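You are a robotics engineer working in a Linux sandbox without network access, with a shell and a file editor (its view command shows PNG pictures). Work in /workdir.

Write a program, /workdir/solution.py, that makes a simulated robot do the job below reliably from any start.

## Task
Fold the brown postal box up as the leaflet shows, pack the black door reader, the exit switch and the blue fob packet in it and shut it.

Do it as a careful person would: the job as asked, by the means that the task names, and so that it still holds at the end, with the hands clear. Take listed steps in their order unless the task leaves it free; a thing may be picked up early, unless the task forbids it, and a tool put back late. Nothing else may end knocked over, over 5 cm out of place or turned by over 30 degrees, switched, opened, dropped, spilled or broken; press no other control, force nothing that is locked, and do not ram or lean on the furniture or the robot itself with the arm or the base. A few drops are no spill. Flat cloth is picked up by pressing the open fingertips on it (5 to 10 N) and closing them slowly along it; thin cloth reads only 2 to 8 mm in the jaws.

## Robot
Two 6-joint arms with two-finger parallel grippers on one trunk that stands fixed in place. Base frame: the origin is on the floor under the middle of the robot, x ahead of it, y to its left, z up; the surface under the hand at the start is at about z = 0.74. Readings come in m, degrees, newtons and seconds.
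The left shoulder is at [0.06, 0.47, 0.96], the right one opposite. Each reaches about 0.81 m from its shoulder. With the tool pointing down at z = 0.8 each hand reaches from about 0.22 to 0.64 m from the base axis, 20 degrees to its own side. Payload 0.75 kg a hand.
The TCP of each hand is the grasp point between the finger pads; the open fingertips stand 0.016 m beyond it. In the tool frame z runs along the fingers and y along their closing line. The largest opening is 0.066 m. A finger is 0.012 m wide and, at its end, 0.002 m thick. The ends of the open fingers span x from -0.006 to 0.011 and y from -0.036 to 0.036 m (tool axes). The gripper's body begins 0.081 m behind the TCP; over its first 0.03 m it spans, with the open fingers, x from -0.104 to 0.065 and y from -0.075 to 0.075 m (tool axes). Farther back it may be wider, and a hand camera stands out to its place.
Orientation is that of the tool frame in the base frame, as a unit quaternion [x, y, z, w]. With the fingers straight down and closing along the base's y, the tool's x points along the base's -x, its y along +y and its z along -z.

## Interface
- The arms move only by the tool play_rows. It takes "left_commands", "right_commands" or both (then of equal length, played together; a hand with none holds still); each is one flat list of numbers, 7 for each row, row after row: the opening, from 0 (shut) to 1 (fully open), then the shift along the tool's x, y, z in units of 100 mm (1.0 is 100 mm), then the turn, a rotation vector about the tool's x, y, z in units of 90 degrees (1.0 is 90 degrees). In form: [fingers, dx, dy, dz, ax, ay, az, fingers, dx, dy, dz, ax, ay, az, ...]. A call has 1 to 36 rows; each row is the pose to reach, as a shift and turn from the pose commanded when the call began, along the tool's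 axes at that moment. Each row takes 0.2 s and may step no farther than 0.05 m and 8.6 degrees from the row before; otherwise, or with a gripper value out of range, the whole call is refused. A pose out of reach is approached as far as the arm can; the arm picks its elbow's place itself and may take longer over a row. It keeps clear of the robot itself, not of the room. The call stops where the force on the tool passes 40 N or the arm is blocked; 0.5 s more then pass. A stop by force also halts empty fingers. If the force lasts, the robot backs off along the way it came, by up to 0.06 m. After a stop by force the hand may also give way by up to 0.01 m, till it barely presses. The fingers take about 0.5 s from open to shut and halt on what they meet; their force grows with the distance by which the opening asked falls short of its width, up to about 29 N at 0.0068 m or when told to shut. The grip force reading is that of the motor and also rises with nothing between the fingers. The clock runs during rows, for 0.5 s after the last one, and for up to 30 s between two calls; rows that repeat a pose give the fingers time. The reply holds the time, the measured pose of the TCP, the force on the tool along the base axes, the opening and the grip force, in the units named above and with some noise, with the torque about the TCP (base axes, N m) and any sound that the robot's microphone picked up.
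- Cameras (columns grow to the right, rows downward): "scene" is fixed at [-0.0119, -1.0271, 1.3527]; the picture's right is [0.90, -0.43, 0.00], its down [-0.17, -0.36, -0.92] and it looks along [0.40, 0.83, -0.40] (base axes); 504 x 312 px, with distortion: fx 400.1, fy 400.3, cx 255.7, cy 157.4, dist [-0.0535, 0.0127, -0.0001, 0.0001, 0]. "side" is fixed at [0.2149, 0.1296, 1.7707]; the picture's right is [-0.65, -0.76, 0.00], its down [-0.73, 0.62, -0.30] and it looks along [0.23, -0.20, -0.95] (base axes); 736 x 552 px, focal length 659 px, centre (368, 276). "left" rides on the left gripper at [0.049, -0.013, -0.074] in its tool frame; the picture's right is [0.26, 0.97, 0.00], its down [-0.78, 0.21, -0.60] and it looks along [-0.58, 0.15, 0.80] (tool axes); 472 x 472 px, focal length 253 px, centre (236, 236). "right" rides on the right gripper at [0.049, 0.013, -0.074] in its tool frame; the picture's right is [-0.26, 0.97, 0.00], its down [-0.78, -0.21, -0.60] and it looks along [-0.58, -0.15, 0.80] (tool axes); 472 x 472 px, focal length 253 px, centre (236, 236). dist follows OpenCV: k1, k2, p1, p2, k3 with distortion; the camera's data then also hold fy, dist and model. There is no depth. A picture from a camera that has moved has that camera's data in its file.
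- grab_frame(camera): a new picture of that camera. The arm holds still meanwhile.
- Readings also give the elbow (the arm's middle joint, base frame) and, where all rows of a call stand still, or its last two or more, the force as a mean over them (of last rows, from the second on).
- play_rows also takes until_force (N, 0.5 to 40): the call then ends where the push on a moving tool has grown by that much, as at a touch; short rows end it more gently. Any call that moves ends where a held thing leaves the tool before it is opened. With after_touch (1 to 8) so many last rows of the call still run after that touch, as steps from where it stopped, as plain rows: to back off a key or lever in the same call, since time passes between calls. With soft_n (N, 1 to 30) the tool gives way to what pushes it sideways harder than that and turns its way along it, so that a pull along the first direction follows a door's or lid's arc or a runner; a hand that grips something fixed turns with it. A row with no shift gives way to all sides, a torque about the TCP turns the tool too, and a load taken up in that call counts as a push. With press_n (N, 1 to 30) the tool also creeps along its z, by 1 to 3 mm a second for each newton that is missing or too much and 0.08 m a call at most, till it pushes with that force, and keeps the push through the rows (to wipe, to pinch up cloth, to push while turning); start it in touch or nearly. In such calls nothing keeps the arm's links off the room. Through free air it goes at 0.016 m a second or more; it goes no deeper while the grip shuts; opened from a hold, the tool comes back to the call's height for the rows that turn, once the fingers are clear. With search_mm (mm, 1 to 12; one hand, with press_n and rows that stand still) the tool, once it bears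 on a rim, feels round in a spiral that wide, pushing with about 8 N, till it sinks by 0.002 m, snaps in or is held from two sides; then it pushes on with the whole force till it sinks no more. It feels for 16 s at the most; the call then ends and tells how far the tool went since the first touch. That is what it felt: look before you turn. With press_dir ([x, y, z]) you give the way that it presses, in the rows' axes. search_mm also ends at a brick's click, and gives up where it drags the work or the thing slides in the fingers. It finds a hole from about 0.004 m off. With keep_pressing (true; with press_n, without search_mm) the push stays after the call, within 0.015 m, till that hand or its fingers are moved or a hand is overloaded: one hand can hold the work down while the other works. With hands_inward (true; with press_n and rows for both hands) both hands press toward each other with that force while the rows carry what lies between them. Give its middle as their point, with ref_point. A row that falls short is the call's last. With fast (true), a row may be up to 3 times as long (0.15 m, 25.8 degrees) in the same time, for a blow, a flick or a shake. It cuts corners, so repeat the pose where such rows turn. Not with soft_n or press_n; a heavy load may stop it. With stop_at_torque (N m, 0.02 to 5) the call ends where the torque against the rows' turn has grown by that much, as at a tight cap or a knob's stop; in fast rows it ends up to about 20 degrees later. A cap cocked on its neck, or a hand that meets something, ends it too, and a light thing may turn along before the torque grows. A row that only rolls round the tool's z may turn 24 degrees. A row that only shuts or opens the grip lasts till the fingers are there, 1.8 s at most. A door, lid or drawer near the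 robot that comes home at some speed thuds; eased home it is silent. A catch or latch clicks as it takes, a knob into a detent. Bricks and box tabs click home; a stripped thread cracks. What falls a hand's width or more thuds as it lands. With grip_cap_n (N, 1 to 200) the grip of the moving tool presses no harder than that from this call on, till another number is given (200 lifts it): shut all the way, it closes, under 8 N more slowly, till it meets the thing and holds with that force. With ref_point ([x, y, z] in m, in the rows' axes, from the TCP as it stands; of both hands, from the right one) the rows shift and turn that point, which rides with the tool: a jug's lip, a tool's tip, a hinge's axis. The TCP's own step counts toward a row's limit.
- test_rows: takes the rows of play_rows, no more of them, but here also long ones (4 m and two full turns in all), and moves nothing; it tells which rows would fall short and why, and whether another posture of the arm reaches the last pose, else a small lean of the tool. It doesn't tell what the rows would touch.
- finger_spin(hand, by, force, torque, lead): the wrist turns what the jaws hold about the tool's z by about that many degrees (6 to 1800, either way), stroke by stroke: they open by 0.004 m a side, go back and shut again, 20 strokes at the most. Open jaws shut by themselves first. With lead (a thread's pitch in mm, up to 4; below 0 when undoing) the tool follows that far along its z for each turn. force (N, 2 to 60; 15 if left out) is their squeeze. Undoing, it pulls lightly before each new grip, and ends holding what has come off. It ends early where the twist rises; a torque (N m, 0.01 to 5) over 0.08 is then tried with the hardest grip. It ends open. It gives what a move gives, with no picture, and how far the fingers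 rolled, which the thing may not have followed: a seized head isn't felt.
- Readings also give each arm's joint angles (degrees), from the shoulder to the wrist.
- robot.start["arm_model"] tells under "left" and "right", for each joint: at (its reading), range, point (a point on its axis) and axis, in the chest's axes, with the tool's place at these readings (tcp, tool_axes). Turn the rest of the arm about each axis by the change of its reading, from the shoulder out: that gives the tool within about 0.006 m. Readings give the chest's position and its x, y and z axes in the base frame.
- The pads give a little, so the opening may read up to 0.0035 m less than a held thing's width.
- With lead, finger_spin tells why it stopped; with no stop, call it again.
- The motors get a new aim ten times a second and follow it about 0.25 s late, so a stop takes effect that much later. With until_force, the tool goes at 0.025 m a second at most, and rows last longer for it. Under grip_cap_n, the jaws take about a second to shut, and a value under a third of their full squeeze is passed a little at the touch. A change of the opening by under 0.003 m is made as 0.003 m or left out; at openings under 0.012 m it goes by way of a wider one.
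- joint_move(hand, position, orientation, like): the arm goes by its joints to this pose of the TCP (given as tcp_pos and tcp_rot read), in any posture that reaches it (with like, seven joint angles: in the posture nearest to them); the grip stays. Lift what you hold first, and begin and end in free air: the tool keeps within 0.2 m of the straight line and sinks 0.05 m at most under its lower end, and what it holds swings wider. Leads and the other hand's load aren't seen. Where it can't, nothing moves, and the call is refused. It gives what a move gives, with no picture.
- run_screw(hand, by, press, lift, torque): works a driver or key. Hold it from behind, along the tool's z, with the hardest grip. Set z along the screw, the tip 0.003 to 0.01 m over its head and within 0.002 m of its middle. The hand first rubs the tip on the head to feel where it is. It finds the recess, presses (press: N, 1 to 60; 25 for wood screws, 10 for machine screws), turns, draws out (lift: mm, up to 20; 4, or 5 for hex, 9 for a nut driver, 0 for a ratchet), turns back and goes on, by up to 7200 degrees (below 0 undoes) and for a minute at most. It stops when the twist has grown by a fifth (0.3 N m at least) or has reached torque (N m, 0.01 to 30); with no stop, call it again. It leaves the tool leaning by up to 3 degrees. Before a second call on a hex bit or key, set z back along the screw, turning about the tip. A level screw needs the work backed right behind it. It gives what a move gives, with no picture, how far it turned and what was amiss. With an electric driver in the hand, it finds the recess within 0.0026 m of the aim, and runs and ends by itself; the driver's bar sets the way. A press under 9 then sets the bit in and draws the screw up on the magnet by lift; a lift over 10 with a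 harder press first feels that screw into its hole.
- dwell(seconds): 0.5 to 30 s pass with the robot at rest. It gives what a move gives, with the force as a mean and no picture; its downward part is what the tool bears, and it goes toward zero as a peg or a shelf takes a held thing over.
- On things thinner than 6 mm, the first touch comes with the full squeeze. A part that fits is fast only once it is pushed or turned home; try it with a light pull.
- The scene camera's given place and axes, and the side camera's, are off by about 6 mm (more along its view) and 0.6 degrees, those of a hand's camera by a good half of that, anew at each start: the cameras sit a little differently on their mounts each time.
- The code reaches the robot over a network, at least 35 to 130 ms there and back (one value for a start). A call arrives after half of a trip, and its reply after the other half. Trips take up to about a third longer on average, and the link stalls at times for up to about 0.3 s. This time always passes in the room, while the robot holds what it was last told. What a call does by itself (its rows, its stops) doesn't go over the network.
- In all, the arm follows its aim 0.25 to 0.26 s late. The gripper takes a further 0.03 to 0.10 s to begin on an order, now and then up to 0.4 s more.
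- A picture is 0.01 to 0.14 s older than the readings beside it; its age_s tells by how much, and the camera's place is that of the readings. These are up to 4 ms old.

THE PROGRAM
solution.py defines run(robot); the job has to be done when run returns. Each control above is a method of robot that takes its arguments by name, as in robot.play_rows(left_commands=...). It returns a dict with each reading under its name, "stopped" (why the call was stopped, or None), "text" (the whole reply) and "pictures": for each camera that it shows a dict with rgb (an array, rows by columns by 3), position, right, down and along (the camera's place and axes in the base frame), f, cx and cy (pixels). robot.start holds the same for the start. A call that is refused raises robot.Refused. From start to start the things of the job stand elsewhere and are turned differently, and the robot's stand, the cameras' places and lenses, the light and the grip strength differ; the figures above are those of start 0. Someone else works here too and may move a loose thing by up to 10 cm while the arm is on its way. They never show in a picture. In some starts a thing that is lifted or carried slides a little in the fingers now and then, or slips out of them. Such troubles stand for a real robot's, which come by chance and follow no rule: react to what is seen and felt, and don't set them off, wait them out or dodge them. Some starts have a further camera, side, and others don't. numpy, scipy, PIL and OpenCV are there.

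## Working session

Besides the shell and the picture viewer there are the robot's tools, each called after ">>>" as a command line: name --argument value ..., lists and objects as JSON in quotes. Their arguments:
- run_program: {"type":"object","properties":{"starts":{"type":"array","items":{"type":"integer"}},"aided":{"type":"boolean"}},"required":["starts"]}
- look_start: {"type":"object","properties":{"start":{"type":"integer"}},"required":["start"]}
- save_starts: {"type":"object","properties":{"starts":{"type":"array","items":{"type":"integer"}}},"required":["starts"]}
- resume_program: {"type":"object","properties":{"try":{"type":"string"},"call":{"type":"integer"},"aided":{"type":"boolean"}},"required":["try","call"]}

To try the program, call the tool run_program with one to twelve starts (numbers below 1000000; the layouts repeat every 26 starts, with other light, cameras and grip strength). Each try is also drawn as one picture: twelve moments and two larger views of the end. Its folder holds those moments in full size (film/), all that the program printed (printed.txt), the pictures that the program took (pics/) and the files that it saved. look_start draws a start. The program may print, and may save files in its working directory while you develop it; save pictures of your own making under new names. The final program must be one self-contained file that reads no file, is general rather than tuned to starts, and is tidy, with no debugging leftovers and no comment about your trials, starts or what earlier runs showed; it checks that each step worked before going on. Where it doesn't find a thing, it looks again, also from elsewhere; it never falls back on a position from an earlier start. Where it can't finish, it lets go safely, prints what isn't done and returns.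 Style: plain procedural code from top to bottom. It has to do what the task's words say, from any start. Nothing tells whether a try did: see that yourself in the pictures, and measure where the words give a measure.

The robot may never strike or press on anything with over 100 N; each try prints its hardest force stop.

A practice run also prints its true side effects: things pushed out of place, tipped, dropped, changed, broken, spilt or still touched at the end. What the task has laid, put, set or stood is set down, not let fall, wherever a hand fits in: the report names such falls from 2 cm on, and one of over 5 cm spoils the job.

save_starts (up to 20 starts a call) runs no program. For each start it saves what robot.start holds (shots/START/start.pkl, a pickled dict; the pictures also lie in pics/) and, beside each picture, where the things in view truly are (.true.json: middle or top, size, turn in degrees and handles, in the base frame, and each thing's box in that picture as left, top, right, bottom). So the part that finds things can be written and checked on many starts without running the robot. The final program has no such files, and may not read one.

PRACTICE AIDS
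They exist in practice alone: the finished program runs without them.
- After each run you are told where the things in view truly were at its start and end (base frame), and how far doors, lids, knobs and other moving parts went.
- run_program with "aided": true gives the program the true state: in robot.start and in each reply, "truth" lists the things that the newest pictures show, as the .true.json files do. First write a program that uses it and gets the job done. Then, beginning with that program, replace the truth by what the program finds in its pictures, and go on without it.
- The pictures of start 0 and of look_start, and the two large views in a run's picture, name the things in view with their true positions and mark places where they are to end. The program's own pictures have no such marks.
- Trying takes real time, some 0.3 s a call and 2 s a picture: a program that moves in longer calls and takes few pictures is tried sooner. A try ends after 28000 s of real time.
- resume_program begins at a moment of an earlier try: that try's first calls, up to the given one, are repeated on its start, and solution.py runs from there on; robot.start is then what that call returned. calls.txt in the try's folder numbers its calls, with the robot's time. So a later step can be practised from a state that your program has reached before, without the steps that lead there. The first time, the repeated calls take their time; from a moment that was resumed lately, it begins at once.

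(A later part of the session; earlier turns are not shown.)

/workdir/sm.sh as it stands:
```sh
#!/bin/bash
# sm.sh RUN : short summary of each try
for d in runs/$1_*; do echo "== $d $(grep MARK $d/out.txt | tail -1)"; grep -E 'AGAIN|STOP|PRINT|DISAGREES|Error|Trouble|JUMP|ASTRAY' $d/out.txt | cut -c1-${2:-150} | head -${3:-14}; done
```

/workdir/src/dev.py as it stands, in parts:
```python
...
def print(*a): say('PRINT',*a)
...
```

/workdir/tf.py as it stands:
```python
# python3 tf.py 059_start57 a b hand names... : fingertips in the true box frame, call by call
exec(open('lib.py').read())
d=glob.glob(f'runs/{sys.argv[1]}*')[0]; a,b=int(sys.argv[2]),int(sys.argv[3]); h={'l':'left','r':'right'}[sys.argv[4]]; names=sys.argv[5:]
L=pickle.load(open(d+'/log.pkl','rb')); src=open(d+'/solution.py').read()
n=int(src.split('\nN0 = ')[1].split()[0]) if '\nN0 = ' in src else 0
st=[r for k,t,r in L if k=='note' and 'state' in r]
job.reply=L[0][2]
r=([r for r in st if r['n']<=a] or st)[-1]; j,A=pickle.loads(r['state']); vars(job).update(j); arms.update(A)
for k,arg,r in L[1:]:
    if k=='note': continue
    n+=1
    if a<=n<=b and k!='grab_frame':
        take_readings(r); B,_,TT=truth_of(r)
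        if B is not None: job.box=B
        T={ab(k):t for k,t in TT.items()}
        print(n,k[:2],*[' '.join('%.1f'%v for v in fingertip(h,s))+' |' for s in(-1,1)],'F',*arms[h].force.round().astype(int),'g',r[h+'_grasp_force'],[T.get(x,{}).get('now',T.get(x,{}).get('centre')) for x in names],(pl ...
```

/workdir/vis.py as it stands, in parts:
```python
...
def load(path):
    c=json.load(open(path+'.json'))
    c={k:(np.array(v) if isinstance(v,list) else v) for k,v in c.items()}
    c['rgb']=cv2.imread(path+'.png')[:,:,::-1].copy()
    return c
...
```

>>> run_program --starts '[211,212,219,220,222]' --aided true

```text
start 211: the program ran to its end; ended at 1141 s after 557 calls; force stops 0; side effects: none; picture: runs/082_start211/film.png
truly, at the start (base frame, m): brown postal box middle [0.45, 0.05, 0.741], turned -180.0 degrees; black door reader middle [0.522, -0.401, 0.757], turned -90.0 degrees; brown postal box inside top [0.45, 0.048, 0.743], turned -180.0 degrees; exit switch middle [0.437, -0.401, 0.757], turned -90.0 degrees; blue fob packet middle [0.354, -0.4, 0.756], turned -90.0 degrees; order board middle [0.432, -0.401, 0.744], turned -90.0 degrees; brown postal box right side middle [0.334, 0.05, 0.741], turned to 0.0 degrees (shut 90.0, open 0.0); brown postal box lid flap middle [0.45, -0.253, 0.741], turned to 0.0 degrees (shut 90.0, open 0.0); brown postal box right back ear middle [0.335, -0.056, 0.741], turned to 0.0 degrees (shut 90.0, open 0.0); brown postal box right front ear middle [0.334, 0.157, 0.741], turned to -0.0 degrees (shut 90.0, open 0.0); brown postal box back wall middle [0.45, -0.056, 0.741], turned to -0.0 degrees (shut 90.0, open 0.0); brown postal box front wall middle [0.45, 0.155, 0.741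], turned to -0.0 degrees (shut 90.0, open 0.0); brown postal box wall top middle [0.45, 0.183, 0.741], turned to -0.0 degrees (shut 90.0, open 0.0); brown postal box right lid wing middle [0.345, -0.16, 0.741], turned to 0.0 degrees (shut 90.0, open 0.0); brown postal box inner wall middle [0.45, 0.21, 0.741], turned to 0.0 degrees (shut 90.0, open 0.0); brown postal box left side middle [0.566, 0.05, 0.741], turned to 0.0 degrees (shut 90.0, open 0.0)
truly, at the end (base frame, m): brown postal box middle [0.383, 0.056, 0.741], turned 179.0 degrees; black door reader middle [0.384, 0.011, 0.752], turned 180.0 degrees; brown postal box inside top [0.383, 0.054, 0.743], turned 179.0 degrees; exit switch middle [0.412, 0.082, 0.752], turned -91.0 degrees; blue fob packet middle [0.35, 0.08, 0.751], turned -91.0 degrees; order board middle [0.433, -0.4, 0.744], turned -90.0 degrees; brown postal box wall top middle [0.385, 0.134, 0.79], turned to 88.8 degrees (shut 90.0, open 0.0); brown postal box right front ear middle [0.322, 0.135, 0.766], turned to 89.6 degrees (shut 90.0, open 0.0); brown postal box front wall middle [0.385, 0.138, 0.766], turned to 89.4 degrees (shut 90.0, open 0.0); brown postal box lid flap middle [0.385, 0.126, 0.773], turned to 87.9 degrees (shut 90.0, open 0.0); brown postal box inner wall middle [0.385, 0.131, 0.766], turned to 90.3 degrees (shut 90.0, open 0.0); brown postal box left front ear middle [0.447, 0.133, 0.766], turned to 89.6 degrees (shut 90.0, open 0.0); brown postal box lid middle [0.383, 0.049, 0.791], turned to 91.5 degrees (shut 90.0, open 0.0); brown postal box right lid wing middle [0.297, 0.054, 0.773], turned to 90.3 degrees (shut 90.0, open 0.0); brown postal box right side middle [0.292, 0.057, 0.766], turned to 89.9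 degrees (shut 90.0, open 0.0); brown postal box back wall middle [0.382, -0.027, 0.766], turned to 87.3 degrees (shut 90.0, open 0.0)
truly, parts that move: brown postal box right side turns from 90 (shut) to 0 (open) degrees: 0 at the start, 0 to 156.3 on the way, 89.9 at the end; brown postal box lid flap turns from 90 (shut) to 0 (open) degrees: 0 at the start, 0 to 127 on the way, 87.9 at the end; brown postal box right back ear turns from 90 (shut) to 0 (open) degrees: 0 at the start, -64.2 to 153.9 on the way, 89.4 at the end; brown postal box right front ear turns from 90 (shut) to 0 (open) degrees: -0 at the start, -64.2 to 152.8 on the way, 89.6 at the end; brown postal box back wall turns from 90 (shut) to 0 (open) degrees: -0 at the start, -0.3 to 90.5 on the way, 87.3 at the end; brown postal box front wall turns from 90 (shut) to 0 (open) degrees: -0 at the start, -0.1 to 90.6 on the way, 89.4 at the end; brown postal box wall top turns from 90 (shut) to 0 (open) degrees: -0 at the start, -0.2 to 95.7 on the way, 88.8 at the end; brown postal box right lid wing turns from 90 (shut) to 0 (open) degrees: 0 at the start, 0 to 160.3 on the way, 90.3 at the end

start 212: the program ran to its end; ended at 1090 s after 525 calls; force stops 0; side effects: none; picture: runs/082_start212/film.png
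truly, at the start (base frame, m): brown postal box middle [0.35, 0.1, 0.741], turned -180.0 degrees; black door reader middle [0.435, -0.419, 0.757], turned -109.0 degrees; brown postal box inside top [0.35, 0.098, 0.743], turned -180.0 degrees; exit switch middle [0.355, -0.392, 0.757], turned -109.0 degrees; blue fob packet middle [0.276, -0.365, 0.756], turned -109.0 degrees; brown postal box back wall middle [0.35, -0.006, 0.741], turned to -0.0 degrees (shut 90.0, open 0.0); brown postal box left back ear middle [0.465, -0.006, 0.741], turned to 0.0 degrees (shut 90.0, open 0.0); brown postal box lid middle [0.35, -0.107, 0.741], turned to 0.0 degrees (shut 90.0, open 0.0); brown postal box right back ear middle [0.235, -0.006, 0.741], turned to 0.0 degrees (shut 90.0, open 0.0); brown postal box left side middle [0.466, 0.1, 0.741], turned to 0.0 degrees (shut 90.0, open 0.0); brown postal box right side middle [0.234, 0.1, 0.741], turned to 0.0 degrees (shut 90.0, open 0.0); brown postal box left lid wing middle [0.455, -0.11, 0.741], turned to 0.0 degrees (shut 90.0, open 0.0); brown postal box right lid wing middle [0.245, -0.11, 0.741], turned to 0.0 degrees (shut 90.0, open 0.0); brown postal box front wall middle [0.35, 0.205, 0.741], turned to -0.0 degrees (shut 90.0, open 0.0); order board middle [0.35, -0.39, 0.744], turned -109.0 degrees; brown postal box lid flap middle [0.35, -0.203, 0.741], turned to 0.0 degrees (shut 90.0, open 0.0)
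truly, at the end (base frame, m): brown postal box middle [0.378, 0.062, 0.741], turned 179.0 degrees; black door reader middle [0.38, 0.016, 0.752], turned -178.0 degrees; brown postal box inside top [0.378, 0.06, 0.743], turned 179.0 degrees; exit switch middle [0.409, 0.087, 0.752], turned -91.0 degrees; blue fob packet middle [0.348, 0.088, 0.751], turned -92.0 degrees; order board middle [0.35, -0.39, 0.744], turned -109.0 degrees; brown postal box wall top middle [0.38, 0.14, 0.789], turned to 90.8 degrees (shut 90.0, open 0.0); brown postal box right front ear middle [0.317, 0.141, 0.766], turned to 89.6 degrees (shut 90.0, open 0.0); brown postal box front wall middle [0.38, 0.143, 0.766], turned to 89.4 degrees (shut 90.0, open 0.0); brown postal box lid flap middle [0.379, 0.132, 0.778], turned to 89.1 degrees (shut 90.0, open 0.0); brown postal box inner wall middle [0.379, 0.136, 0.766], turned to 88.3 degrees (shut 90.0, open 0.0); brown postal box left front ear middle [0.442, 0.139, 0.766], turned to 89.6 degrees (shut 90.0, open 0.0); brown postal box lid middle [0.378, 0.054, 0.794], turned to 89.8 degrees (shut 90.0, open 0.0); brown postal box right lid wing middle [0.291, 0.06, 0.775], turned to 90.5 degrees (shut 90.0, open 0.0); brown postal box right side middle [0.286, 0.063, 0.766], turned to 90.0 degrees (shut 90.0, open 0.0); brown postal box back wall middle [0.376, -0.021, 0.766], turned to 87.1 degrees (shut 90.0, open 0.0)
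truly, parts that move: brown postal box back wall turns from 90 (shut) to 0 (open) degrees: -0 at the start, -0.4 to 90.5 on the way, 87.1 at the end; brown postal box left back ear turns from 90 (shut) to 0 (open) degrees: 0 at the start, -72.7 to 154 on the way, 89.4 at the end; brown postal box lid turns from 90 (shut) to 0 (open) degrees: 0 at the start, -0.1 to 90 on the way, 89.8 at the end; brown postal box right back ear turns from 90 (shut) to 0 (open) degrees: 0 at the start, -68.2 to 153 on the way, 89.5 at the end; brown postal box left side turns from 90 (shut) to 0 (open) degrees: 0 at the start, 0 to 159 on the way, 90 at the end; brown postal box right side turns from 90 (shut) to 0 (open) degrees: 0 at the start, 0 to 157.5 on the way, 90 at the end; brown postal box left lid wing turns from 90 (shut) to 0 (open) degrees: 0 at the start, 0 to 160.8 on the way, 93.6 at the end; brown postal box right lid wing turns from 90 (shut) to 0 (open) degrees: 0 at the start, 0 to 159.1 on the way, 90.5 at the end

start 219: the program ran to its end; ended at 1145 s after 565 calls; force stops 0; side effects: none; picture: runs/082_start219/film.png
truly, at the start (base frame, m): brown postal box middle [0.395, 0.096, 0.741], turned 180.0 degrees; black door reader middle [0.488, -0.347, 0.757], turned -89.0 degrees; brown postal box inside top [0.395, 0.094, 0.743], turned 180.0 degrees; exit switch middle [0.403, -0.348, 0.757], turned -89.0 degrees; blue fob packet middle [0.32, -0.349, 0.756], turned -89.0 degrees; brown postal box lid flap middle [0.394, -0.207, 0.741], turned to 0.0 degrees (shut 90.0, open 0.0); order board middle [0.398, -0.348, 0.744], turned -89.0 degrees; brown postal box lid middle [0.394, -0.111, 0.741], turned to 0.0 degrees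 (shut 90.0, open 0.0); brown postal box right lid wing middle [0.289, -0.113, 0.741], turned to 0.0 degrees (shut 90.0, open 0.0); brown postal box left lid wing middle [0.5, -0.114, 0.741], turned to 0.0 degrees (shut 90.0, open 0.0); brown postal box right side middle [0.28, 0.096, 0.741], turned to 0.0 degrees (shut 90.0, open 0.0); brown postal box right back ear middle [0.279, -0.009, 0.741], turned to 0.0 degrees (shut 90.0, open 0.0); brown postal box back wall middle [0.395, -0.01, 0.741], turned to -0.0 degrees (shut 90.0, open 0.0); brown postal box right front ear middle [0.281, 0.204, 0.741], turned to -0.0 degrees (shut 90.0, open 0.0); brown postal box front wall middle [0.396, 0.201, 0.741], turned to -0.0 degrees (shut 90.0, open 0.0); brown postal box left back ear middle [0.51, -0.01, 0.741], turned to 0.0 degrees (shut 90.0, open 0.0)
truly, at the end (base frame, m): brown postal box middle [0.381, 0.052, 0.741], turned 180.0 degrees; black door reader middle [0.382, 0.009, 0.752], turned 180.0 degrees; brown postal box inside top [0.381, 0.05, 0.743], turned 180.0 degrees; exit switch middle [0.414, 0.077, 0.752], turned -87.0 degrees; blue fob packet middle [0.354, 0.074, 0.751], turned -91.0 degrees; order board middle [0.399, -0.348, 0.744], turned -89.0 degrees; brown postal box wall top middle [0.381, 0.13, 0.79], turned to 88.4 degrees (shut 90.0, open 0.0); brown postal box right front ear middle [0.319, 0.13, 0.766], turned to 89.6 degrees (shut 90.0, open 0.0); brown postal box front wall middle [0.381, 0.134, 0.766], turned to 89.4 degrees (shut 90.0, open 0.0); brown postal box lid flap middle [0.381, 0.122, 0.777], turned to 88.9 degrees (shut 90.0, open 0.0); brown postal box inner wall middle [0.381, 0.126, 0.766], turned to 90.8 degrees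 (shut 90.0, open 0.0); brown postal box left front ear middle [0.444, 0.13, 0.766], turned to 89.6 degrees (shut 90.0, open 0.0); brown postal box lid middle [0.381, 0.044, 0.793], turned to 90.1 degrees (shut 90.0, open 0.0); brown postal box back wall middle [0.381, -0.031, 0.766], turned to 87.2 degrees (shut 90.0, open 0.0); brown postal box right lid wing middle [0.294, 0.049, 0.775], turned to 90.6 degrees (shut 90.0, open 0.0); brown postal box right side middle [0.29, 0.052, 0.766], turned to 90.0 degrees (shut 90.0, open 0.0)
truly, parts that move: brown postal box lid flap turns from 90 (shut) to 0 (open) degrees: 0 at the start, 0 to 128.6 on the way, 88.9 at the end; brown postal box lid turns from 90 (shut) to 0 (open) degrees: 0 at the start, -1 to 90.2 on the way, 90.1 at the end; brown postal box right lid wing turns from 90 (shut) to 0 (open) degrees: 0 at the start, 0 to 160.6 on the way, 90.6 at the end; brown postal box left lid wing turns from 90 (shut) to 0 (open) degrees: 0 at the start, 0 to 158.4 on the way, 93.9 at the end; brown postal box right side turns from 90 (shut) to 0 (open) degrees: 0 at the start, 0 to 159.2 on the way, 90 at the end; brown postal box right back ear turns from 90 (shut) to 0 (open) degrees: 0 at the start, -73.3 to 152.6 on the way, 89.4 at the end; brown postal box back wall turns from 90 (shut) to 0 (open) degrees: -0 at the start, -0.1 to 90.5 on the way, 87.2 at the end; brown postal box right front ear turns from 90 (shut) to 0 (open) degrees: -0 at the start, -73.4 to 153.2 on the way, 89.6 at the end

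start 220: the program ran to its end; ended at 1149 s after 561 calls; force stops 0; side effects: none; picture: runs/082_start220/film.png
truly, at the start (base frame, m): brown postal box middle [0.5, 0.2, 0.741], turned -180.0 degrees; black door reader middle [0.564, -0.238, 0.757], turned -72.0 degrees; brown postal box inside top [0.5, 0.198, 0.743], turned -180.0 degrees; exit switch middle [0.483, -0.263, 0.757], turned -72.0 degrees; blue fob packet middle [0.403, -0.288, 0.756], turned -72.0 degrees; brown postal box right back ear middle [0.385, 0.094, 0.741], turned to 0.0 degrees (shut 90.0, open 0.0); brown postal box right side middle [0.384, 0.2, 0.741], turned to 0.0 degrees (shut 90.0, open 0.0); brown postal box right lid wing middle [0.395, -0.01, 0.741], turned to 0.0 degrees (shut 90.0, open 0.0); brown postal box back wall middle [0.5, 0.094, 0.741], turned to -0.0 degrees (shut 90.0, open 0.0); order board middle [0.478, -0.265, 0.744], turned -72.0 degrees; brown postal box right front ear middle [0.384, 0.307, 0.741], turned to -0.0 degrees (shut 90.0, open 0.0); brown postal box lid middle [0.5, -0.007, 0.741], turned to 0.0 degrees (shut 90.0, open 0.0); brown postal box lid flap middle [0.5, -0.103, 0.741], turned to 0.0 degrees (shut 90.0, open 0.0); brown postal box front wall middle [0.5, 0.305, 0.741], turned to -0.0 degrees (shut 90.0, open 0.0); brown postal box wall top middle [0.5, 0.333, 0.741], turned to -0.0 degrees (shut 90.0, open 0.0); brown postal box left back ear middle [0.615, 0.094, 0.741], turned to 0.0 degrees (shut 90.0, open 0.0)
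truly, at the end (base frame, m): brown postal box middle [0.379, 0.056, 0.741], turned 179.0 degrees; black door reader middle [0.384, 0.012, 0.752], turned 179.0 degrees; exit switch middle [0.408, 0.081, 0.752], turned -91.0 degrees; blue fob packet middle [0.347, 0.078, 0.751], turned -91.0 degrees; order board middle [0.478, -0.265, 0.744], turned -72.0 degrees; brown postal box wall top middle [0.38, 0.135, 0.79], turned to 87.6 degrees (shut 90.0, open 0.0); brown postal box right front ear middle [0.318, 0.135, 0.766], turned to 89.6 degrees (shut 90.0, open 0.0); brown postal box front wall middle [0.38, 0.138, 0.766], turned to 89.4 degrees (shut 90.0, open 0.0); brown postal box lid flap middle [0.38, 0.126, 0.774], turned to 88.2 degrees (shut 90.0, open 0.0); brown postal box inner wall middle [0.38, 0.131, 0.766], turned to 91.5 degrees (shut 90.0, open 0.0); brown postal box left front ear middle [0.443, 0.134, 0.766], turned to 89.6 degrees (shut 90.0, open 0.0); brown postal box lid middle [0.379, 0.049, 0.792], turned to 91.1 degrees (shut 90.0, open 0.0); brown postal box right lid wing middle [0.292, 0.054, 0.773], turned to 90.5 degrees (shut 90.0, open 0.0); brown postal box right side middle [0.288, 0.057, 0.766], turned to 90.0 degrees (shut 90.0, open 0.0); brown postal box back wall middle [0.378, -0.027, 0.766], turned to 87.3 degrees (shut 90.0, open 0.0); brown postal box right back ear middle [0.314, -0.021, 0.765], turned to 89.6 degrees (shut 90.0, open 0.0)
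truly, parts that move: brown postal box right back ear turns from 90 (shut) to 0 (open) degrees: 0 at the start, -68.4 to 153.1 on the way, 89.6 at the end; brown postal box right side turns from 90 (shut) to 0 (open) degrees: 0 at the start, 0 to 157.6 on the way, 90 at the end; brown postal box right lid wing turns from 90 (shut) to 0 (open) degrees: 0 at the start, 0 to 161.6 on the way, 90.5 at the end; brown postal box back wall turns from 90 (shut) to 0 (open) degrees: -0 at the start, -0.9 to 90.5 on the way, 87.3 at the end; brown postal box right front ear turns from 90 (shut) to 0 (open) degrees: -0 at the start, -68.5 to 153.6 on the way, 89.6 at the end; brown postal box lid turns from 90 (shut) to 0 (open) degrees: 0 at the start, -1 to 91.1 on the way, 91.1 at the end; brown postal box lid flap turns from 90 (shut) to 0 (open) degrees: 0 at the start, 0 to 122.8 on the way, 88.2 at the end; brown postal box front wall turns from 90 (shut) to 0 (open) degrees: -0 at the start, -0.4 to 90.6 on the way, 89.4 at the end

start 222: the program ran to its end; ended at 1169 s after 577 calls; force stops 0; side effects: none; picture: runs/082_start222/film.png
truly, at the start (base frame, m): brown postal box middle [0.45, 0.1, 0.741], turned -180.0 degrees; black door reader middle [0.424, -0.474, 0.757], turned -173.0 degrees; brown postal box inside top [0.45, 0.098, 0.743], turned -180.0 degrees; exit switch middle [0.413, -0.389, 0.757], turned -173.0 degrees; blue fob packet middle [0.403, -0.307, 0.756], turned -173.0 degrees; order board middle [0.412, -0.384, 0.744], turned -173.0 degrees; brown postal box lid flap middle [0.45, -0.203, 0.741], turned to 0.0 degrees (shut 90.0, open 0.0); brown postal box right back ear middle [0.335, -0.006, 0.741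], turned to 0.0 degrees (shut 90.0, open 0.0); brown postal box right side middle [0.334, 0.1, 0.741], turned to 0.0 degrees (shut 90.0, open 0.0); brown postal box lid middle [0.45, -0.107, 0.741], turned to 0.0 degrees (shut 90.0, open 0.0); brown postal box right lid wing middle [0.345, -0.11, 0.741], turned to 0.0 degrees (shut 90.0, open 0.0); brown postal box right front ear middle [0.334, 0.207, 0.741], turned to -0.0 degrees (shut 90.0, open 0.0); brown postal box back wall middle [0.45, -0.006, 0.741], turned to -0.0 degrees (shut 90.0, open 0.0); brown postal box left lid wing middle [0.555, -0.11, 0.741], turned to 0.0 degrees (shut 90.0, open 0.0); brown postal box front wall middle [0.45, 0.205, 0.741], turned to -0.0 degrees (shut 90.0, open 0.0); brown postal box wall top middle [0.45, 0.233, 0.741], turned to -0.0 degrees (shut 90.0, open 0.0)
truly, at the end (base frame, m): brown postal box middle [0.38, 0.056, 0.741], turned -180.0 degrees; black door reader middle [0.382, 0.013, 0.752], turned -180.0 degrees; brown postal box inside top [0.38, 0.054, 0.743], turned -180.0 degrees; exit switch middle [0.413, 0.081, 0.752], turned -87.0 degrees; blue fob packet middle [0.351, 0.076, 0.751], turned -90.0 degrees; order board middle [0.413, -0.384, 0.744], turned -173.0 degrees; brown postal box wall top middle [0.38, 0.134, 0.79], turned to 88.9 degrees (shut 90.0, open 0.0); brown postal box right front ear middle [0.318, 0.134, 0.766], turned to 89.6 degrees (shut 90.0, open 0.0); brown postal box front wall middle [0.38, 0.138, 0.766], turned to 89.4 degrees (shut 90.0, open 0.0); brown postal box lid flap middle [0.38, 0.126, 0.772], turned to 87.5 degrees (shut 90.0, open 0.0); brown postal box inner wall middle [0.38, 0.13, 0.766], turned to 90.2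 degrees (shut 90.0, open 0.0); brown postal box left front ear middle [0.442, 0.134, 0.766], turned to 89.6 degrees (shut 90.0, open 0.0); brown postal box lid middle [0.38, 0.049, 0.79], turned to 92.0 degrees (shut 90.0, open 0.0); brown postal box back wall middle [0.38, -0.027, 0.766], turned to 87.3 degrees (shut 90.0, open 0.0); brown postal box right back ear middle [0.316, -0.023, 0.765], turned to 89.4 degrees (shut 90.0, open 0.0); brown postal box right lid wing middle [0.293, 0.052, 0.772], turned to 91.0 degrees (shut 90.0, open 0.0)
truly, parts that move: brown postal box lid flap turns from 90 (shut) to 0 (open) degrees: 0 at the start, 0 to 125.9 on the way, 87.5 at the end; brown postal box right back ear turns from 90 (shut) to 0 (open) degrees: 0 at the start, -72.9 to 151.7 on the way, 89.4 at the end; brown postal box right side turns from 90 (shut) to 0 (open) degrees: 0 at the start, 0 to 159 on the way, 90 at the end; brown postal box lid turns from 90 (shut) to 0 (open) degrees: 0 at the start, -0.9 to 92 on the way, 92 at the end; brown postal box right lid wing turns from 90 (shut) to 0 (open) degrees: 0 at the start, 0 to 160.7 on the way, 91 at the end; brown postal box right front ear turns from 90 (shut) to 0 (open) degrees: -0 at the start, -73 to 151 on the way, 89.6 at the end; brown postal box back wall turns from 90 (shut) to 0 (open) degrees: -0 at the start, -0.3 to 90.5 on the way, 87.3 at the end; brown postal box left lid wing turns from 90 (shut) to 0 (open) degrees: 0 at the start, 0 to 161.2 on the way, 91.3 at the end
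```

```bash
cd /workdir && ./sm.sh 082 170 12; python3 - <<'E'
def segs(d):
    L=[l.split() for l in open(f'runs/{d}/calls.txt')]
    out=[];s='';t0=0;n0=0
    for n,t,_,k in [l[:4] for l in L]:
        if k=='grab_frame': out.append(f'{n}:{int(n)-n0-1}{s}'); s=''; n0=int(n)
        elif k!='play_rows': s+=k[0]
    return ' '.join(out)
for d in ['081_start211','082_start211','081_start213','081_start212','081_start219','081_start220','081_start222']: print(d,segs(d))
E
```

```text
== runs/082_start211 [557] MARK s10 t=1141
[151] see l [377 193   1] err [-5.  -8.  -2.3] fs=86(89) ffe=-16(-21) fbe=-35(-21) q 113 0.70 DISAGREES 
== runs/082_start212 [525] MARK s10 t=1090
[411] JUMP door reader [ 435. -419.  757.] [ 411. -400.  757.] -106.0 0
== runs/082_start219 [565] MARK s10 t=1145
[455] AGAIN pack the exit switch
== runs/082_start220 [561] MARK s10 t=1149
== runs/082_start222 [577] MARK s10 t=1169
[389] AGAIN raise the lid's wings and flap
081_start211 4:3 7:2 10:2 14:3 17:2 27:9 36:8 40:3 43:2 46:2 49:2 52:2 56:3 59:2 62:2 65:2 68:2 80:11 89:8 106:16d 125:18d 145:19dddd 160:14dddd 174:13d 186:11d 196:9d 207:10d 228:20d 249:20ddddd 264:14 279:14 296:16d 312:15d 329:16d 337:7 357:19dddd 373:15dddd 384:10dddd 400:15d 411:10d 418:6 423:4 426:2 430:3 448:17 452:3 455:2 458:2 475:16 479:3 482:2 486:3 503:16 507:3 538:30d
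082_start211 4:3 7:2 10:2 14:3 17:2 27:9 36:8 40:3 43:2 46:2 49:2 52:2 56:3 59:2 62:2 65:2 68:2 84:15 93:8 109:15d 129:19d 151:21dddd 154:2 170:15dddd 185:14d 196:10d 206:9d 218:11d 237:18d 260:22ddddd 278:17 291:12 310:18d 328:17d 345:16d 352:6 374:21dddd 390:15dddd 401:10dddd 416:14d 427:10d 436:8 441:4 444:2 448:3 466:17 470:3 473:2 476:2 493:16 497:3 500:2 503:2 520:16 524:3 556:31d
081_start213 4:3 7:2 10:2 14:3 17:2 27:9 36:8 40:3 43:2 46:2 49:2 52:2 56:3 59:2 62:2 65:2 68:2 85:16d 104:18d 125:20dddd 140:14dddd 156:15d 167:10d 178:10d 190:11d 211:20d 232:20ddddd 248:15 261:12 281:19d 297:15d 316:18d 324:7 345:20dddd 361:15dddd 371:9dddd 386:14d 397:10d 405:7 410:4 413:2 416:2 432:15 436:3 439:2 443:3 459:15 463:3 466:2 470:3 488:17 492:3 522:29d
081_start212 4:3 7:2 10:2 14:3 17:2 27:9 31:3 34:2 37:2 40:2 43:2 47:3 50:2 53:2 56:2 59:2 75:15 84:8 101:16 118:16 127:8 147:19d 163:15d 186:22dddd 201:14dddd 216:14d 228:11d 238:9d 249:10d 269:19d 292:22ddddd 308:15 322:13 342:19d 359:16d 378:18d 386:7 407:20dddd 422:14dddd 435:12dddd 450:14d 461:10d 470:8 475:4 478:2 481:2 498:16 502:3 505:2 509:3 525:15 529:3 532:2 536:3 553:16 557:3 587:29d
081_start219 4:3 7:2 10:2 14:3 17:2 27:9 31:3 34:2 37:2 40:2 43:2 47:3 50:2 53:2 56:2 59:2 77:17d 94:16 103:8 121:17d 141:19dddd 157:15dddd 176:18dddd 191:14d 202:10d 212:9d 222:9d 241:18d 260:18ddddd 275:14 289:13 305:15 324:18d 343:18d 361:17d 368:6 392:23dddd 409:16dddd 421:11dddd 440:18dddd 457:16d 468:10d 477:8 482:4 485:2 489:3 505:15 509:3 512:2 516:3 530:13 533:2 537:3 552:14 556:3 559:2 562:2 579:16 583:3 613:29d
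081_start220 4:3 7:2 10:2 14:3 17:2 27:9 36:8 40:3 43:2 46:2 49:2 52:2 56:3 59:2 62:2 65:2 68:2 84:15d 101:16d 119:17dddd 135:15dddd 150:14d 161:10d 172:10d 183:10d 200:16 209:8 227:17d 247:19ddddd 264:16 276:11 294:17d 312:17d 330:17d 337:6 360:22dddd 375:14dddd 386:10dddd 407:20dddd 422:14d 433:10d 442:8 447:4 456:8 460:3 464:3 481:16 492:10 496:3 505:8 509:3 513:3 529:15 540:10 544:3 547:2 550:2 566:15 570:3 602:31d
081_start222 4:3 7:2 10:2 14:3 17:2 27:9 36:8 40:3 43:2 46:2 49:2 52:2 56:3 59:2 62:2 65:2 68:2 83:14 100:16d 119:18d 142:22dddd 159:16dddd 173:13d 185:11d 195:9d 207:11d 225:17d 247:21ddddd 264:16 277:12 297:19d 314:16d 331:16 339:7 356:16 375:18d 384:8 405:20dddd 421:15dddd 432:10dddd 450:17d 461:10d 470:8 475:4 478:2 481:2 484:2 488:3 492:3 494:1 512:17 516:3 519:2 522:2 539:16 543:3 546:2 550:3 566:15 570:3 603:32d
```

```bash
cd /workdir && for s in 202 207; do grep -n "MARK s2" -A12 runs/080_start$s/out.txt | cut -c1-170; done; grep -n "AGAIN pack" -B8 -A8 runs/082_start219/out.txt | cut -c1-170
```

```text
49:[188] MARK s2 t=405
50-[193]    #press -9.6 122.8 3.6 | -10.2 188.6 0.1 | F 1 0 27 g 0.0 [0.1] -1 1 2  
51-[194]    #squeeze -9.2 137.1 2.6 | -10.1 187.0 0.1 | F -2 5 28 g 14.2 [-0.1] 0 5 2  
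52-[195]    #lifted 15 -9.3 137.1 2.7 | -10.2 186.9 0.1 | F 0 3 23 g 13.5 [-0.1] 0 5 2  
53-[196]    #lifted 18 -9.1 137.4 2.4 | -10.1 186.8 5.1 | F -2 7 23 g 13.3 [5.1] 0 5 2  
54-[197]    #lifted 22 -9.2 137.6 2.9 | -10.2 186.4 11.1 | F -3 8 26 g 12.8 [9.0] 0 5 2  
55-[198]    #lifted 24 -8.8 137.4 3.0 | -9.8 184.7 16.2 | F -3 11 29 g 13.6 [12.9] 0 5 2  
56-[199]    #lifted 25 -7.7 131.5 3.7 | -8.9 166.7 35.7 | F 0 13 28 g 10.3 [42.0] 0 -1 2  
57-[205] JUMP box [412. 203. 763.] [382. 204. 742.] 170.0 0
58-[207] see l [375 200 -10] err [-0.  -0.3  0.1] q 259 1.00  
59-[214]    #swept -3.1 4.2 79.5 | -2.4 70.1 80.4 | F -3 4 1 g 0.6 [87.3] 0 2 1 ('gap', 1) 
60-[218]    held -2.5 2.9 79.8 | -1.9 68.8 80.6 | F -2 2 0 g 0.9 [88.5] 0 2 1 ('gap', 0) 
61-[223]    pinched -5.8 105.8 41.7 | -5.8 107.9 40.8 | F -2 2 0 g 27.8 [60.4, 1.1, 9.9] 0 2 1  
49:[195] MARK s2 t=414
50-[200]    #press -7.3 123.1 3.7 | -7.8 188.4 0.4 | F -4 0 25 g 0.0 [0.1] -1 -2 2  
51-[201]    #squeeze -7.0 133.5 2.9 | -7.6 183.3 0.4 | F -4 4 26 g 13.5 [0.0] -1 1 2  
52-[202]    #lifted 16 -7.0 133.5 3.0 | -7.7 183.2 0.6 | F -4 4 24 g 13.7 [0.1] -1 1 2  
53-[203]    #lifted 19 -6.5 133.7 3.1 | -7.1 183.1 6.1 | F -4 7 26 g 13.7 [5.5] -1 1 2  
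54-[204]    #lifted 21 -6.4 133.7 3.5 | -7.0 182.4 11.6 | F -4 9 25 g 13.0 [9.3] -1 1 2  
55-[205]    #lifted 23 -6.4 133.5 3.7 | -6.9 180.9 17.2 | F -4 9 29 g 12.8 [12.9] -1 1 2  
56-[206]    #lifted 24 -3.5 125.3 5.0 | -4.2 160.3 37.0 | F -1 12 27 g 10.7 [42.5] 2 -8 2  
57-[212] JUMP box [398. 195. 763.] [379. 202. 742.] 174.0 0
58-[214] see l [383 205  -6] err [-0.   1.1  0. ] q 263 0.97  
59-[222]    #swept -2.2 4.4 80.4 | -1.8 70.3 81.1 | F -2 3 2 g 0.0 [85.9] 1 1 1 ('gap', 5) 
60-[226]    held -1.8 3.3 80.6 | -1.3 69.2 81.3 | F -3 3 1 g 0.0 [87.6] 1 1 1 ('gap', 3) 
61-[231]    pinched -4.1 106.5 42.3 | -4.1 108.7 41.3 | F -2 1 2 g 22.5 [59.4, -0.5, 12.3] 1 1 1  
136-[434] MARK s7 t=907
137-[438] good es [ 400. -346.  748.] err [ 2. -1. -0.] -1 q 1.13
138-[441] good es [ 399. -347.  748.] err [ 1. -2. -0.] 0 q 1.18
139-[445] good es [ 401. -347.  748.] err [ 3. -2. -0.] -1 q 1.21
140-[446]    lowered 56.7 -404.1 15.8 | -0.3 -404.2 15.6 | F -2 0 2 g 0.0  -1 -1 1  
141-[448]    touched 57.2 -403.9 9.2 | -0.3 -404.2 8.8 | F -4 -3 12 g 1.6  -1 -1 1  
142-[451]    gripped 47.4 -405.5 12.6 | 3.9 -405.4 12.5 | F 1 -1 0 g 9.8  -1 -1 1  
143-[453] heard thud
144:[455] AGAIN pack the exit switch
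145-[459] good es [ 402. -222.  748.] err [ 3. -9.  8.] -2 q 1.04
146-[469] see l [376 100   0] err [-0.   1.3 -0.1] q 294 1.00  
147-[473] good es [ 401. -220.  748.] err [ 2. -7.  8.] -4 q 0.94
148-[476] good es [ 399. -223.  748.] err [ 1. -9.  8.] -6 q 0.80
149-[477]    lowered 50.0 -330.5 14.3 | -6.7 -326.4 14.3 | F -2 0 1 g 0.1  0 -1 1  
150-[482]    touched 51.0 -329.8 1.1 | -6.4 -326.3 0.7 | F -6 -7 14 g 1.8  0 -1 1  
151-[484]    gripped 44.3 -321.8 4.6 | -0.1 -319.0 4.4 | F 1 -1 -1 g 9.0  0 -1 1  
152-[495] see l [376  53   0] err [ 0.6  0.6 -0.2] nw=96(91) q 294 1.00  
```

```bash
cd /workdir && cat lib.py; cat ed.py
```

```text
import pickle,sys,glob
exec(''.join(open(f).read() for f in sorted(glob.glob('/workdir/src/[a-z]_*.py'))))
np.set_printoptions(precision=2,suppress=True,linewidth=190)
def logof(n): return pickle.load(open(sorted(glob.glob(f"/workdir/runs/{n:03d}*" if isinstance(n,int) else f"/workdir/runs/{n}"))[0]+'/log.pkl','rb'))
def state(n,name=None):
    m=[r for k,t,r in logof(n) if k=='note' and t=='mark' and name in(None,r['name'])][-1]
    j,a=pickle.loads(m['state']); vars(job).update(j); arms.update(a)
def shots_of(n):
    out=[]
    for k,a,r in logof(n):
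        if k=='note': continue
        if 'left_tcp_pos' in r: take_readings(r)
        if k=='grab_frame':
            c=a['camera']; s=shot_of(r['pictures'][c],c if c in HANDS else None); s.truth=r.get('truth'); s.name=c; out.append(s)
    return out
def canvas(shot,k=3): return cv2.resize(shot.rgb[...,::-1].astype(np.uint8),None,fx=k,fy=k,interpolation=cv2.INTER_CUBIC)
def dots(im,at,k=3,col=(0,0,255),r=1):
    for u,v in at*k:
        if abs(u)<1e4 and abs(v)<1e4: cv2.circle(im,(int(u),int(v)),r,col,-1)
def rect(s,cam,x0,x1,y0,y1,z,k,grid=10):
    xs=x0+(np.arange(int((x1-x0)*k))+.5)/k; ys=y1-(np.arange(int((y1-y0)*k))+.5)/k
    Xg,Yg=np.meshgrid(xs,ys); uv=(pixels(s,apply(inv(cam),np.stack([Xg,Yg,0*Xg+z],-1)*MM))-.5).astype(np.float32)
    im=cv2.remap(s.rgb[...,::-1].astype(np.uint8),uv[...,0],uv[...,1],cv2.INTER_CUBIC)
    for x in range(int(np.ceil(x0/grid))*grid,int(x1),grid):
        for y in range(int(np.ceil(y0/grid))*grid,int(y1),grid): cv2.circle(im,(int((x-x0)*k),int((y1-y)*k)),2,(0,0,255),-1)
        cv2.putText(im,str(x),(int((x-x0)*k)-14,14),0,.4,(255,255,255))
    for y in range(int(np.ceil(y0/grid))*grid,int(y1),grid): cv2.putText(im,str(y),(0,int((y1-y)*k)+4),0,.4,(255,255,255))
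    return im
def notes(n,tag): return [r for k,t,r in logof(n) if k=='note' and t==tag]
def unpack(r):
    j,a=pickle.loads(r['state']); vars(job).update(j); arms.update(a); out=[]
    for d in r.get('shots') or [r['shot']]:
        s=SimpleNamespace(**d); s.rgb=s.rgb.astype(np.float32); s.light=s.rgb.max(2); out.append(s)
    return out
def pic(s,solids=None,k=1):
    im=cv2.resize((np.nan_to_num(s.rgb[...,::-1])*140).clip(0,255).astype(np.uint8),None,fx=k,fy=k,interpolation=cv2.INTER_CUBIC)
    if solids: dots(im,outline_of(s,solids,2)[1],k)
    return im
def sheet(ims,cols,f='/tmp/a.png'):
    ims=ims+[ims[0]*0]*(-len(ims)%cols); cv2.imwrite(f,np.vstack([np.hstack(ims[i:i+cols]) for i in range(0,len(ims),cols)]))
def _short(n): return n.replace('brown postal box','').strip().replace('right','near').replace('left','far').replace('lid wing','wing').replace('black ','').replace('blue ','')
def ab(n): return ''.join(w[0] for w in n.split())
def truth_of(r):
    T={_short(t['name']):t for t in r['truth']}; A={n:t['now'] for n,t in T.items() if 'now' in t and n in PANELS}
    P,Q=[],[]; F=folded({**job.angles,**A})
    for n,t in T.items():
        if n=='': P.append([0,0]); Q.append(t['centre'][:2])
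        if n in('front wall','back wall','near side','far side','lid','lid flap','wall top','inner wall'):
            P.append(apply(F[n],np.array([*PANELS[n][1],1.5])*MM)[:2]); Q.append(t['pivot'][:2])
    if len(P)<3 or not hasattr(job,'to_cal'): return None,A,T
    P,Q=np.array(P,float),np.array(Q,float)
    p,q=P-P.mean(0),Q-Q.mean(0); yaw=np.arctan2((p[:,0]*q[:,1]-p[:,1]*q[:,0]).sum(),(p*q).sum())
    return job.to_cal@standing(*(Q.mean(0)-rot('z',np.degrees(yaw))[:2,:2]@P.mean(0)),yaw),A,T
def sub(f,old,new):
    f='/workdir/'+f; s=open(f).read(); assert s.count(old)==1,(f,old[:50],s.count(old)); open(f,'w').write(s.replace(old,new))
def cut(f,a,b,new):
    f='/workdir/'+f; s=open(f).read(); i=s.index(a); j=s.index(b,i) if b else len(s); open(f,'w').write(s[:i]+new+s[j:])
```

```bash
cd /workdir && python3 tf.py 080_start202 198 206 l iw fw ffe nfe wt ''; python3 tf.py 080_start207 205 213 l iw fw ffe nfe wt ''; grep -n "MARK s2" -A9 runs/080_start203/out.txt | cut -c1-150 | tail -3; cat > hk.py <<'E'
# box lift during the let-go of each prise, over many runs
import pickle,glob,sys,re
import numpy as np
for d in sorted(sum([glob.glob(f'runs/{a}*') for a in sys.argv[1:]],[])):
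    try: L=pickle.load(open(d+'/log.pkl','rb'))
    except Exception: continue
    n=0; out=[]
    for k,a,r in L[1:]:
        if k=='note': continue
        n+=1
        for t in r.get('truth',[]):
            if t['name']=='brown postal box' and t['centre'][2]>0.7445: out.append((n,round((t['centre'][2]-0.741)*1000)))
    print(d[5:],out[:14])
E
python3 hk.py 079 080 082
```

```text
198 pl -8.9 132.6 3.0 | -9.8 179.9 16.2 | F -3 11 29 g 13.6 [12.9, 0.0, 91.1, 90.9, 6.9, [0.411, 0.216, 0.742]] [404. 212.  -1.] 
199 pl -8.1 132.4 3.7 | -9.4 167.6 35.7 | F 0 13 28 g 10.3 [42.0, 0.0, 91.1, 90.9, 6.7, [0.411, 0.21, 0.742]] [404. 207.  -2.] 
200 dw -7.8 132.7 3.7 | -9.1 167.4 35.7 | F -2 12 28 g 10.5 [45.3, 0.0, 91.1, 90.9, 4.1, [0.411, 0.21, 0.742]] [404. 206.  -2.] 
201 pl -9.1 143.7 9.1 | -9.8 159.7 23.4 | F 0 0 1 g 0.0 [22.2, 0.0, 91.0, 90.8, -0.0, [0.411, 0.206, 0.742]] [404. 202.  -1.] stopped in row 7 (left hand): the held t
202 pl -8.8 149.2 13.8 | -9.0 155.0 19.1 | F 1 0 0 g 0.0 [22.2, 0.0, 91.0, 90.8, -0.0, [0.411, 0.206, 0.742]] [404. 202.  -1.] 
203 pl -9.2 138.5 3.9 | -11.1 183.3 47.3 | F -6 4 20 g 0.0 [19.4, 0.0, 91.0, 90.8, -0.4, [0.412, 0.205, 0.742]] [405. 202.  -1.] 
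204 pl -10.1 138.0 37.5 | -12.3 186.1 81.9 | F 2 -1 -3 g 0.6 [18.7, 0.0, 91.0, 90.8, -0.4, [0.412, 0.203, 0.763]] [405. 199.  -2.] 
205 pl -26.0 123.5 184.3 | 38.5 135.2 184.1 | F 3 -2 0 g 0.0 [18.0, 0.1, 90.8, 90.6, -1.2, [0.382, 0.204, 0.742]] [375. 201. -10.] 
206 pl -26.1 123.5 184.3 | 38.4 135.2 184.1 | F 3 -2 0 g 0.2 [18.0, 0.1, 90.8, 90.6, -1.2, [0.382, 0.204, 0.742]] [375. 201. -10.] 
205 pl -5.9 132.5 3.7 | -6.4 179.9 17.2 | F -4 9 29 g 12.8 [12.9, 0.1, 92.0, 89.5, 7.5, [0.398, 0.209, 0.742]] [402. 211.  -2.] 
206 pl -4.5 132.4 5.0 | -5.1 167.4 37.0 | F -1 12 27 g 10.7 [42.5, 0.1, 92.0, 89.5, 6.9, [0.4, 0.2, 0.742]] [403. 203.  -2.] 
207 dw -4.4 132.5 5.0 | -5.0 167.1 36.9 | F -2 12 27 g 10.0 [45.5, 0.1, 92.0, 89.5, 4.3, [0.4, 0.2, 0.742]] [403. 203.  -2.] 
208 pl -4.7 140.0 7.2 | -5.4 165.9 30.2 | F 0 0 2 g 0.1 [21.9, 0.1, 91.9, 89.4, -0.1, [0.4, 0.196, 0.742]] [403. 198.  -2.] stopped in row 7 (left hand): the held t
209 pl -5.1 148.0 14.1 | -5.5 158.9 23.9 | F 1 0 0 g 0.2 [21.9, 0.1, 91.9, 89.4, -0.1, [0.4, 0.196, 0.742]] [403. 198.  -2.] 
210 pl -5.3 138.3 5.0 | -6.9 183.5 48.3 | F -4 5 18 g 0.0 [18.6, 0.1, 91.9, 89.4, -0.6, [0.4, 0.195, 0.742]] [403. 198.  -2.] 
211 pl -4.9 138.1 38.4 | -6.6 186.6 82.9 | F 2 -2 -2 g 0.0 [18.5, 0.1, 91.9, 89.4, -0.6, [0.398, 0.195, 0.763]] [402. 197.  -2.] 
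212 pl -23.8 124.3 186.1 | 41.8 130.1 186.6 | F 3 -1 0 g 0.0 [18.1, 0.1, 91.7, 89.3, None, [0.379, 0.202, 0.742]] [383. 204.  -6.] 
213 pl -23.9 124.3 186.1 | 41.7 130.1 186.6 | F 3 -1 0 g 0.1 [18.1, 0.1, 91.7, 89.3, None, [0.379, 0.202, 0.742]] [383. 204.  -6.] 
56-[199]    #lifted 24 -8.2 128.0 3.6 | -8.4 164.3 34.1 | F -2 12 30 g 10.7 [41.2] 1 -4 2  
57-[206] see l [408 202  -2] err [ 0.4  0.2 -0. ] q 262 0.98  
58-[212]    #swept -0.7 3.3 79.3 | 0.1 69.3 79.3 | F -3 4 2 g 0.1 [87.8] 0 0 1 ('gap', 5) 
079_start185 []
079_start190 []
079_start191 []
079_start192 [(172, 4)]
079_start193 []
079_start194 []
079_start195 []
079_start196 [(206, 23)]
079_start197 []
079_start198 []
079_start199 []
079_start200 []
080_start196 []
080_start198 []
080_start201 []
080_start202 [(204, 22)]
080_start203 []
080_start204 []
080_start205 []
080_start206 []
080_start207 [(211, 22)]
080_start208 []
080_start209 [(180, 4), (181, 4)]
080_start210 []
082_start211 []
082_start212 []
082_start219 []
082_start220 []
082_start222 []
```

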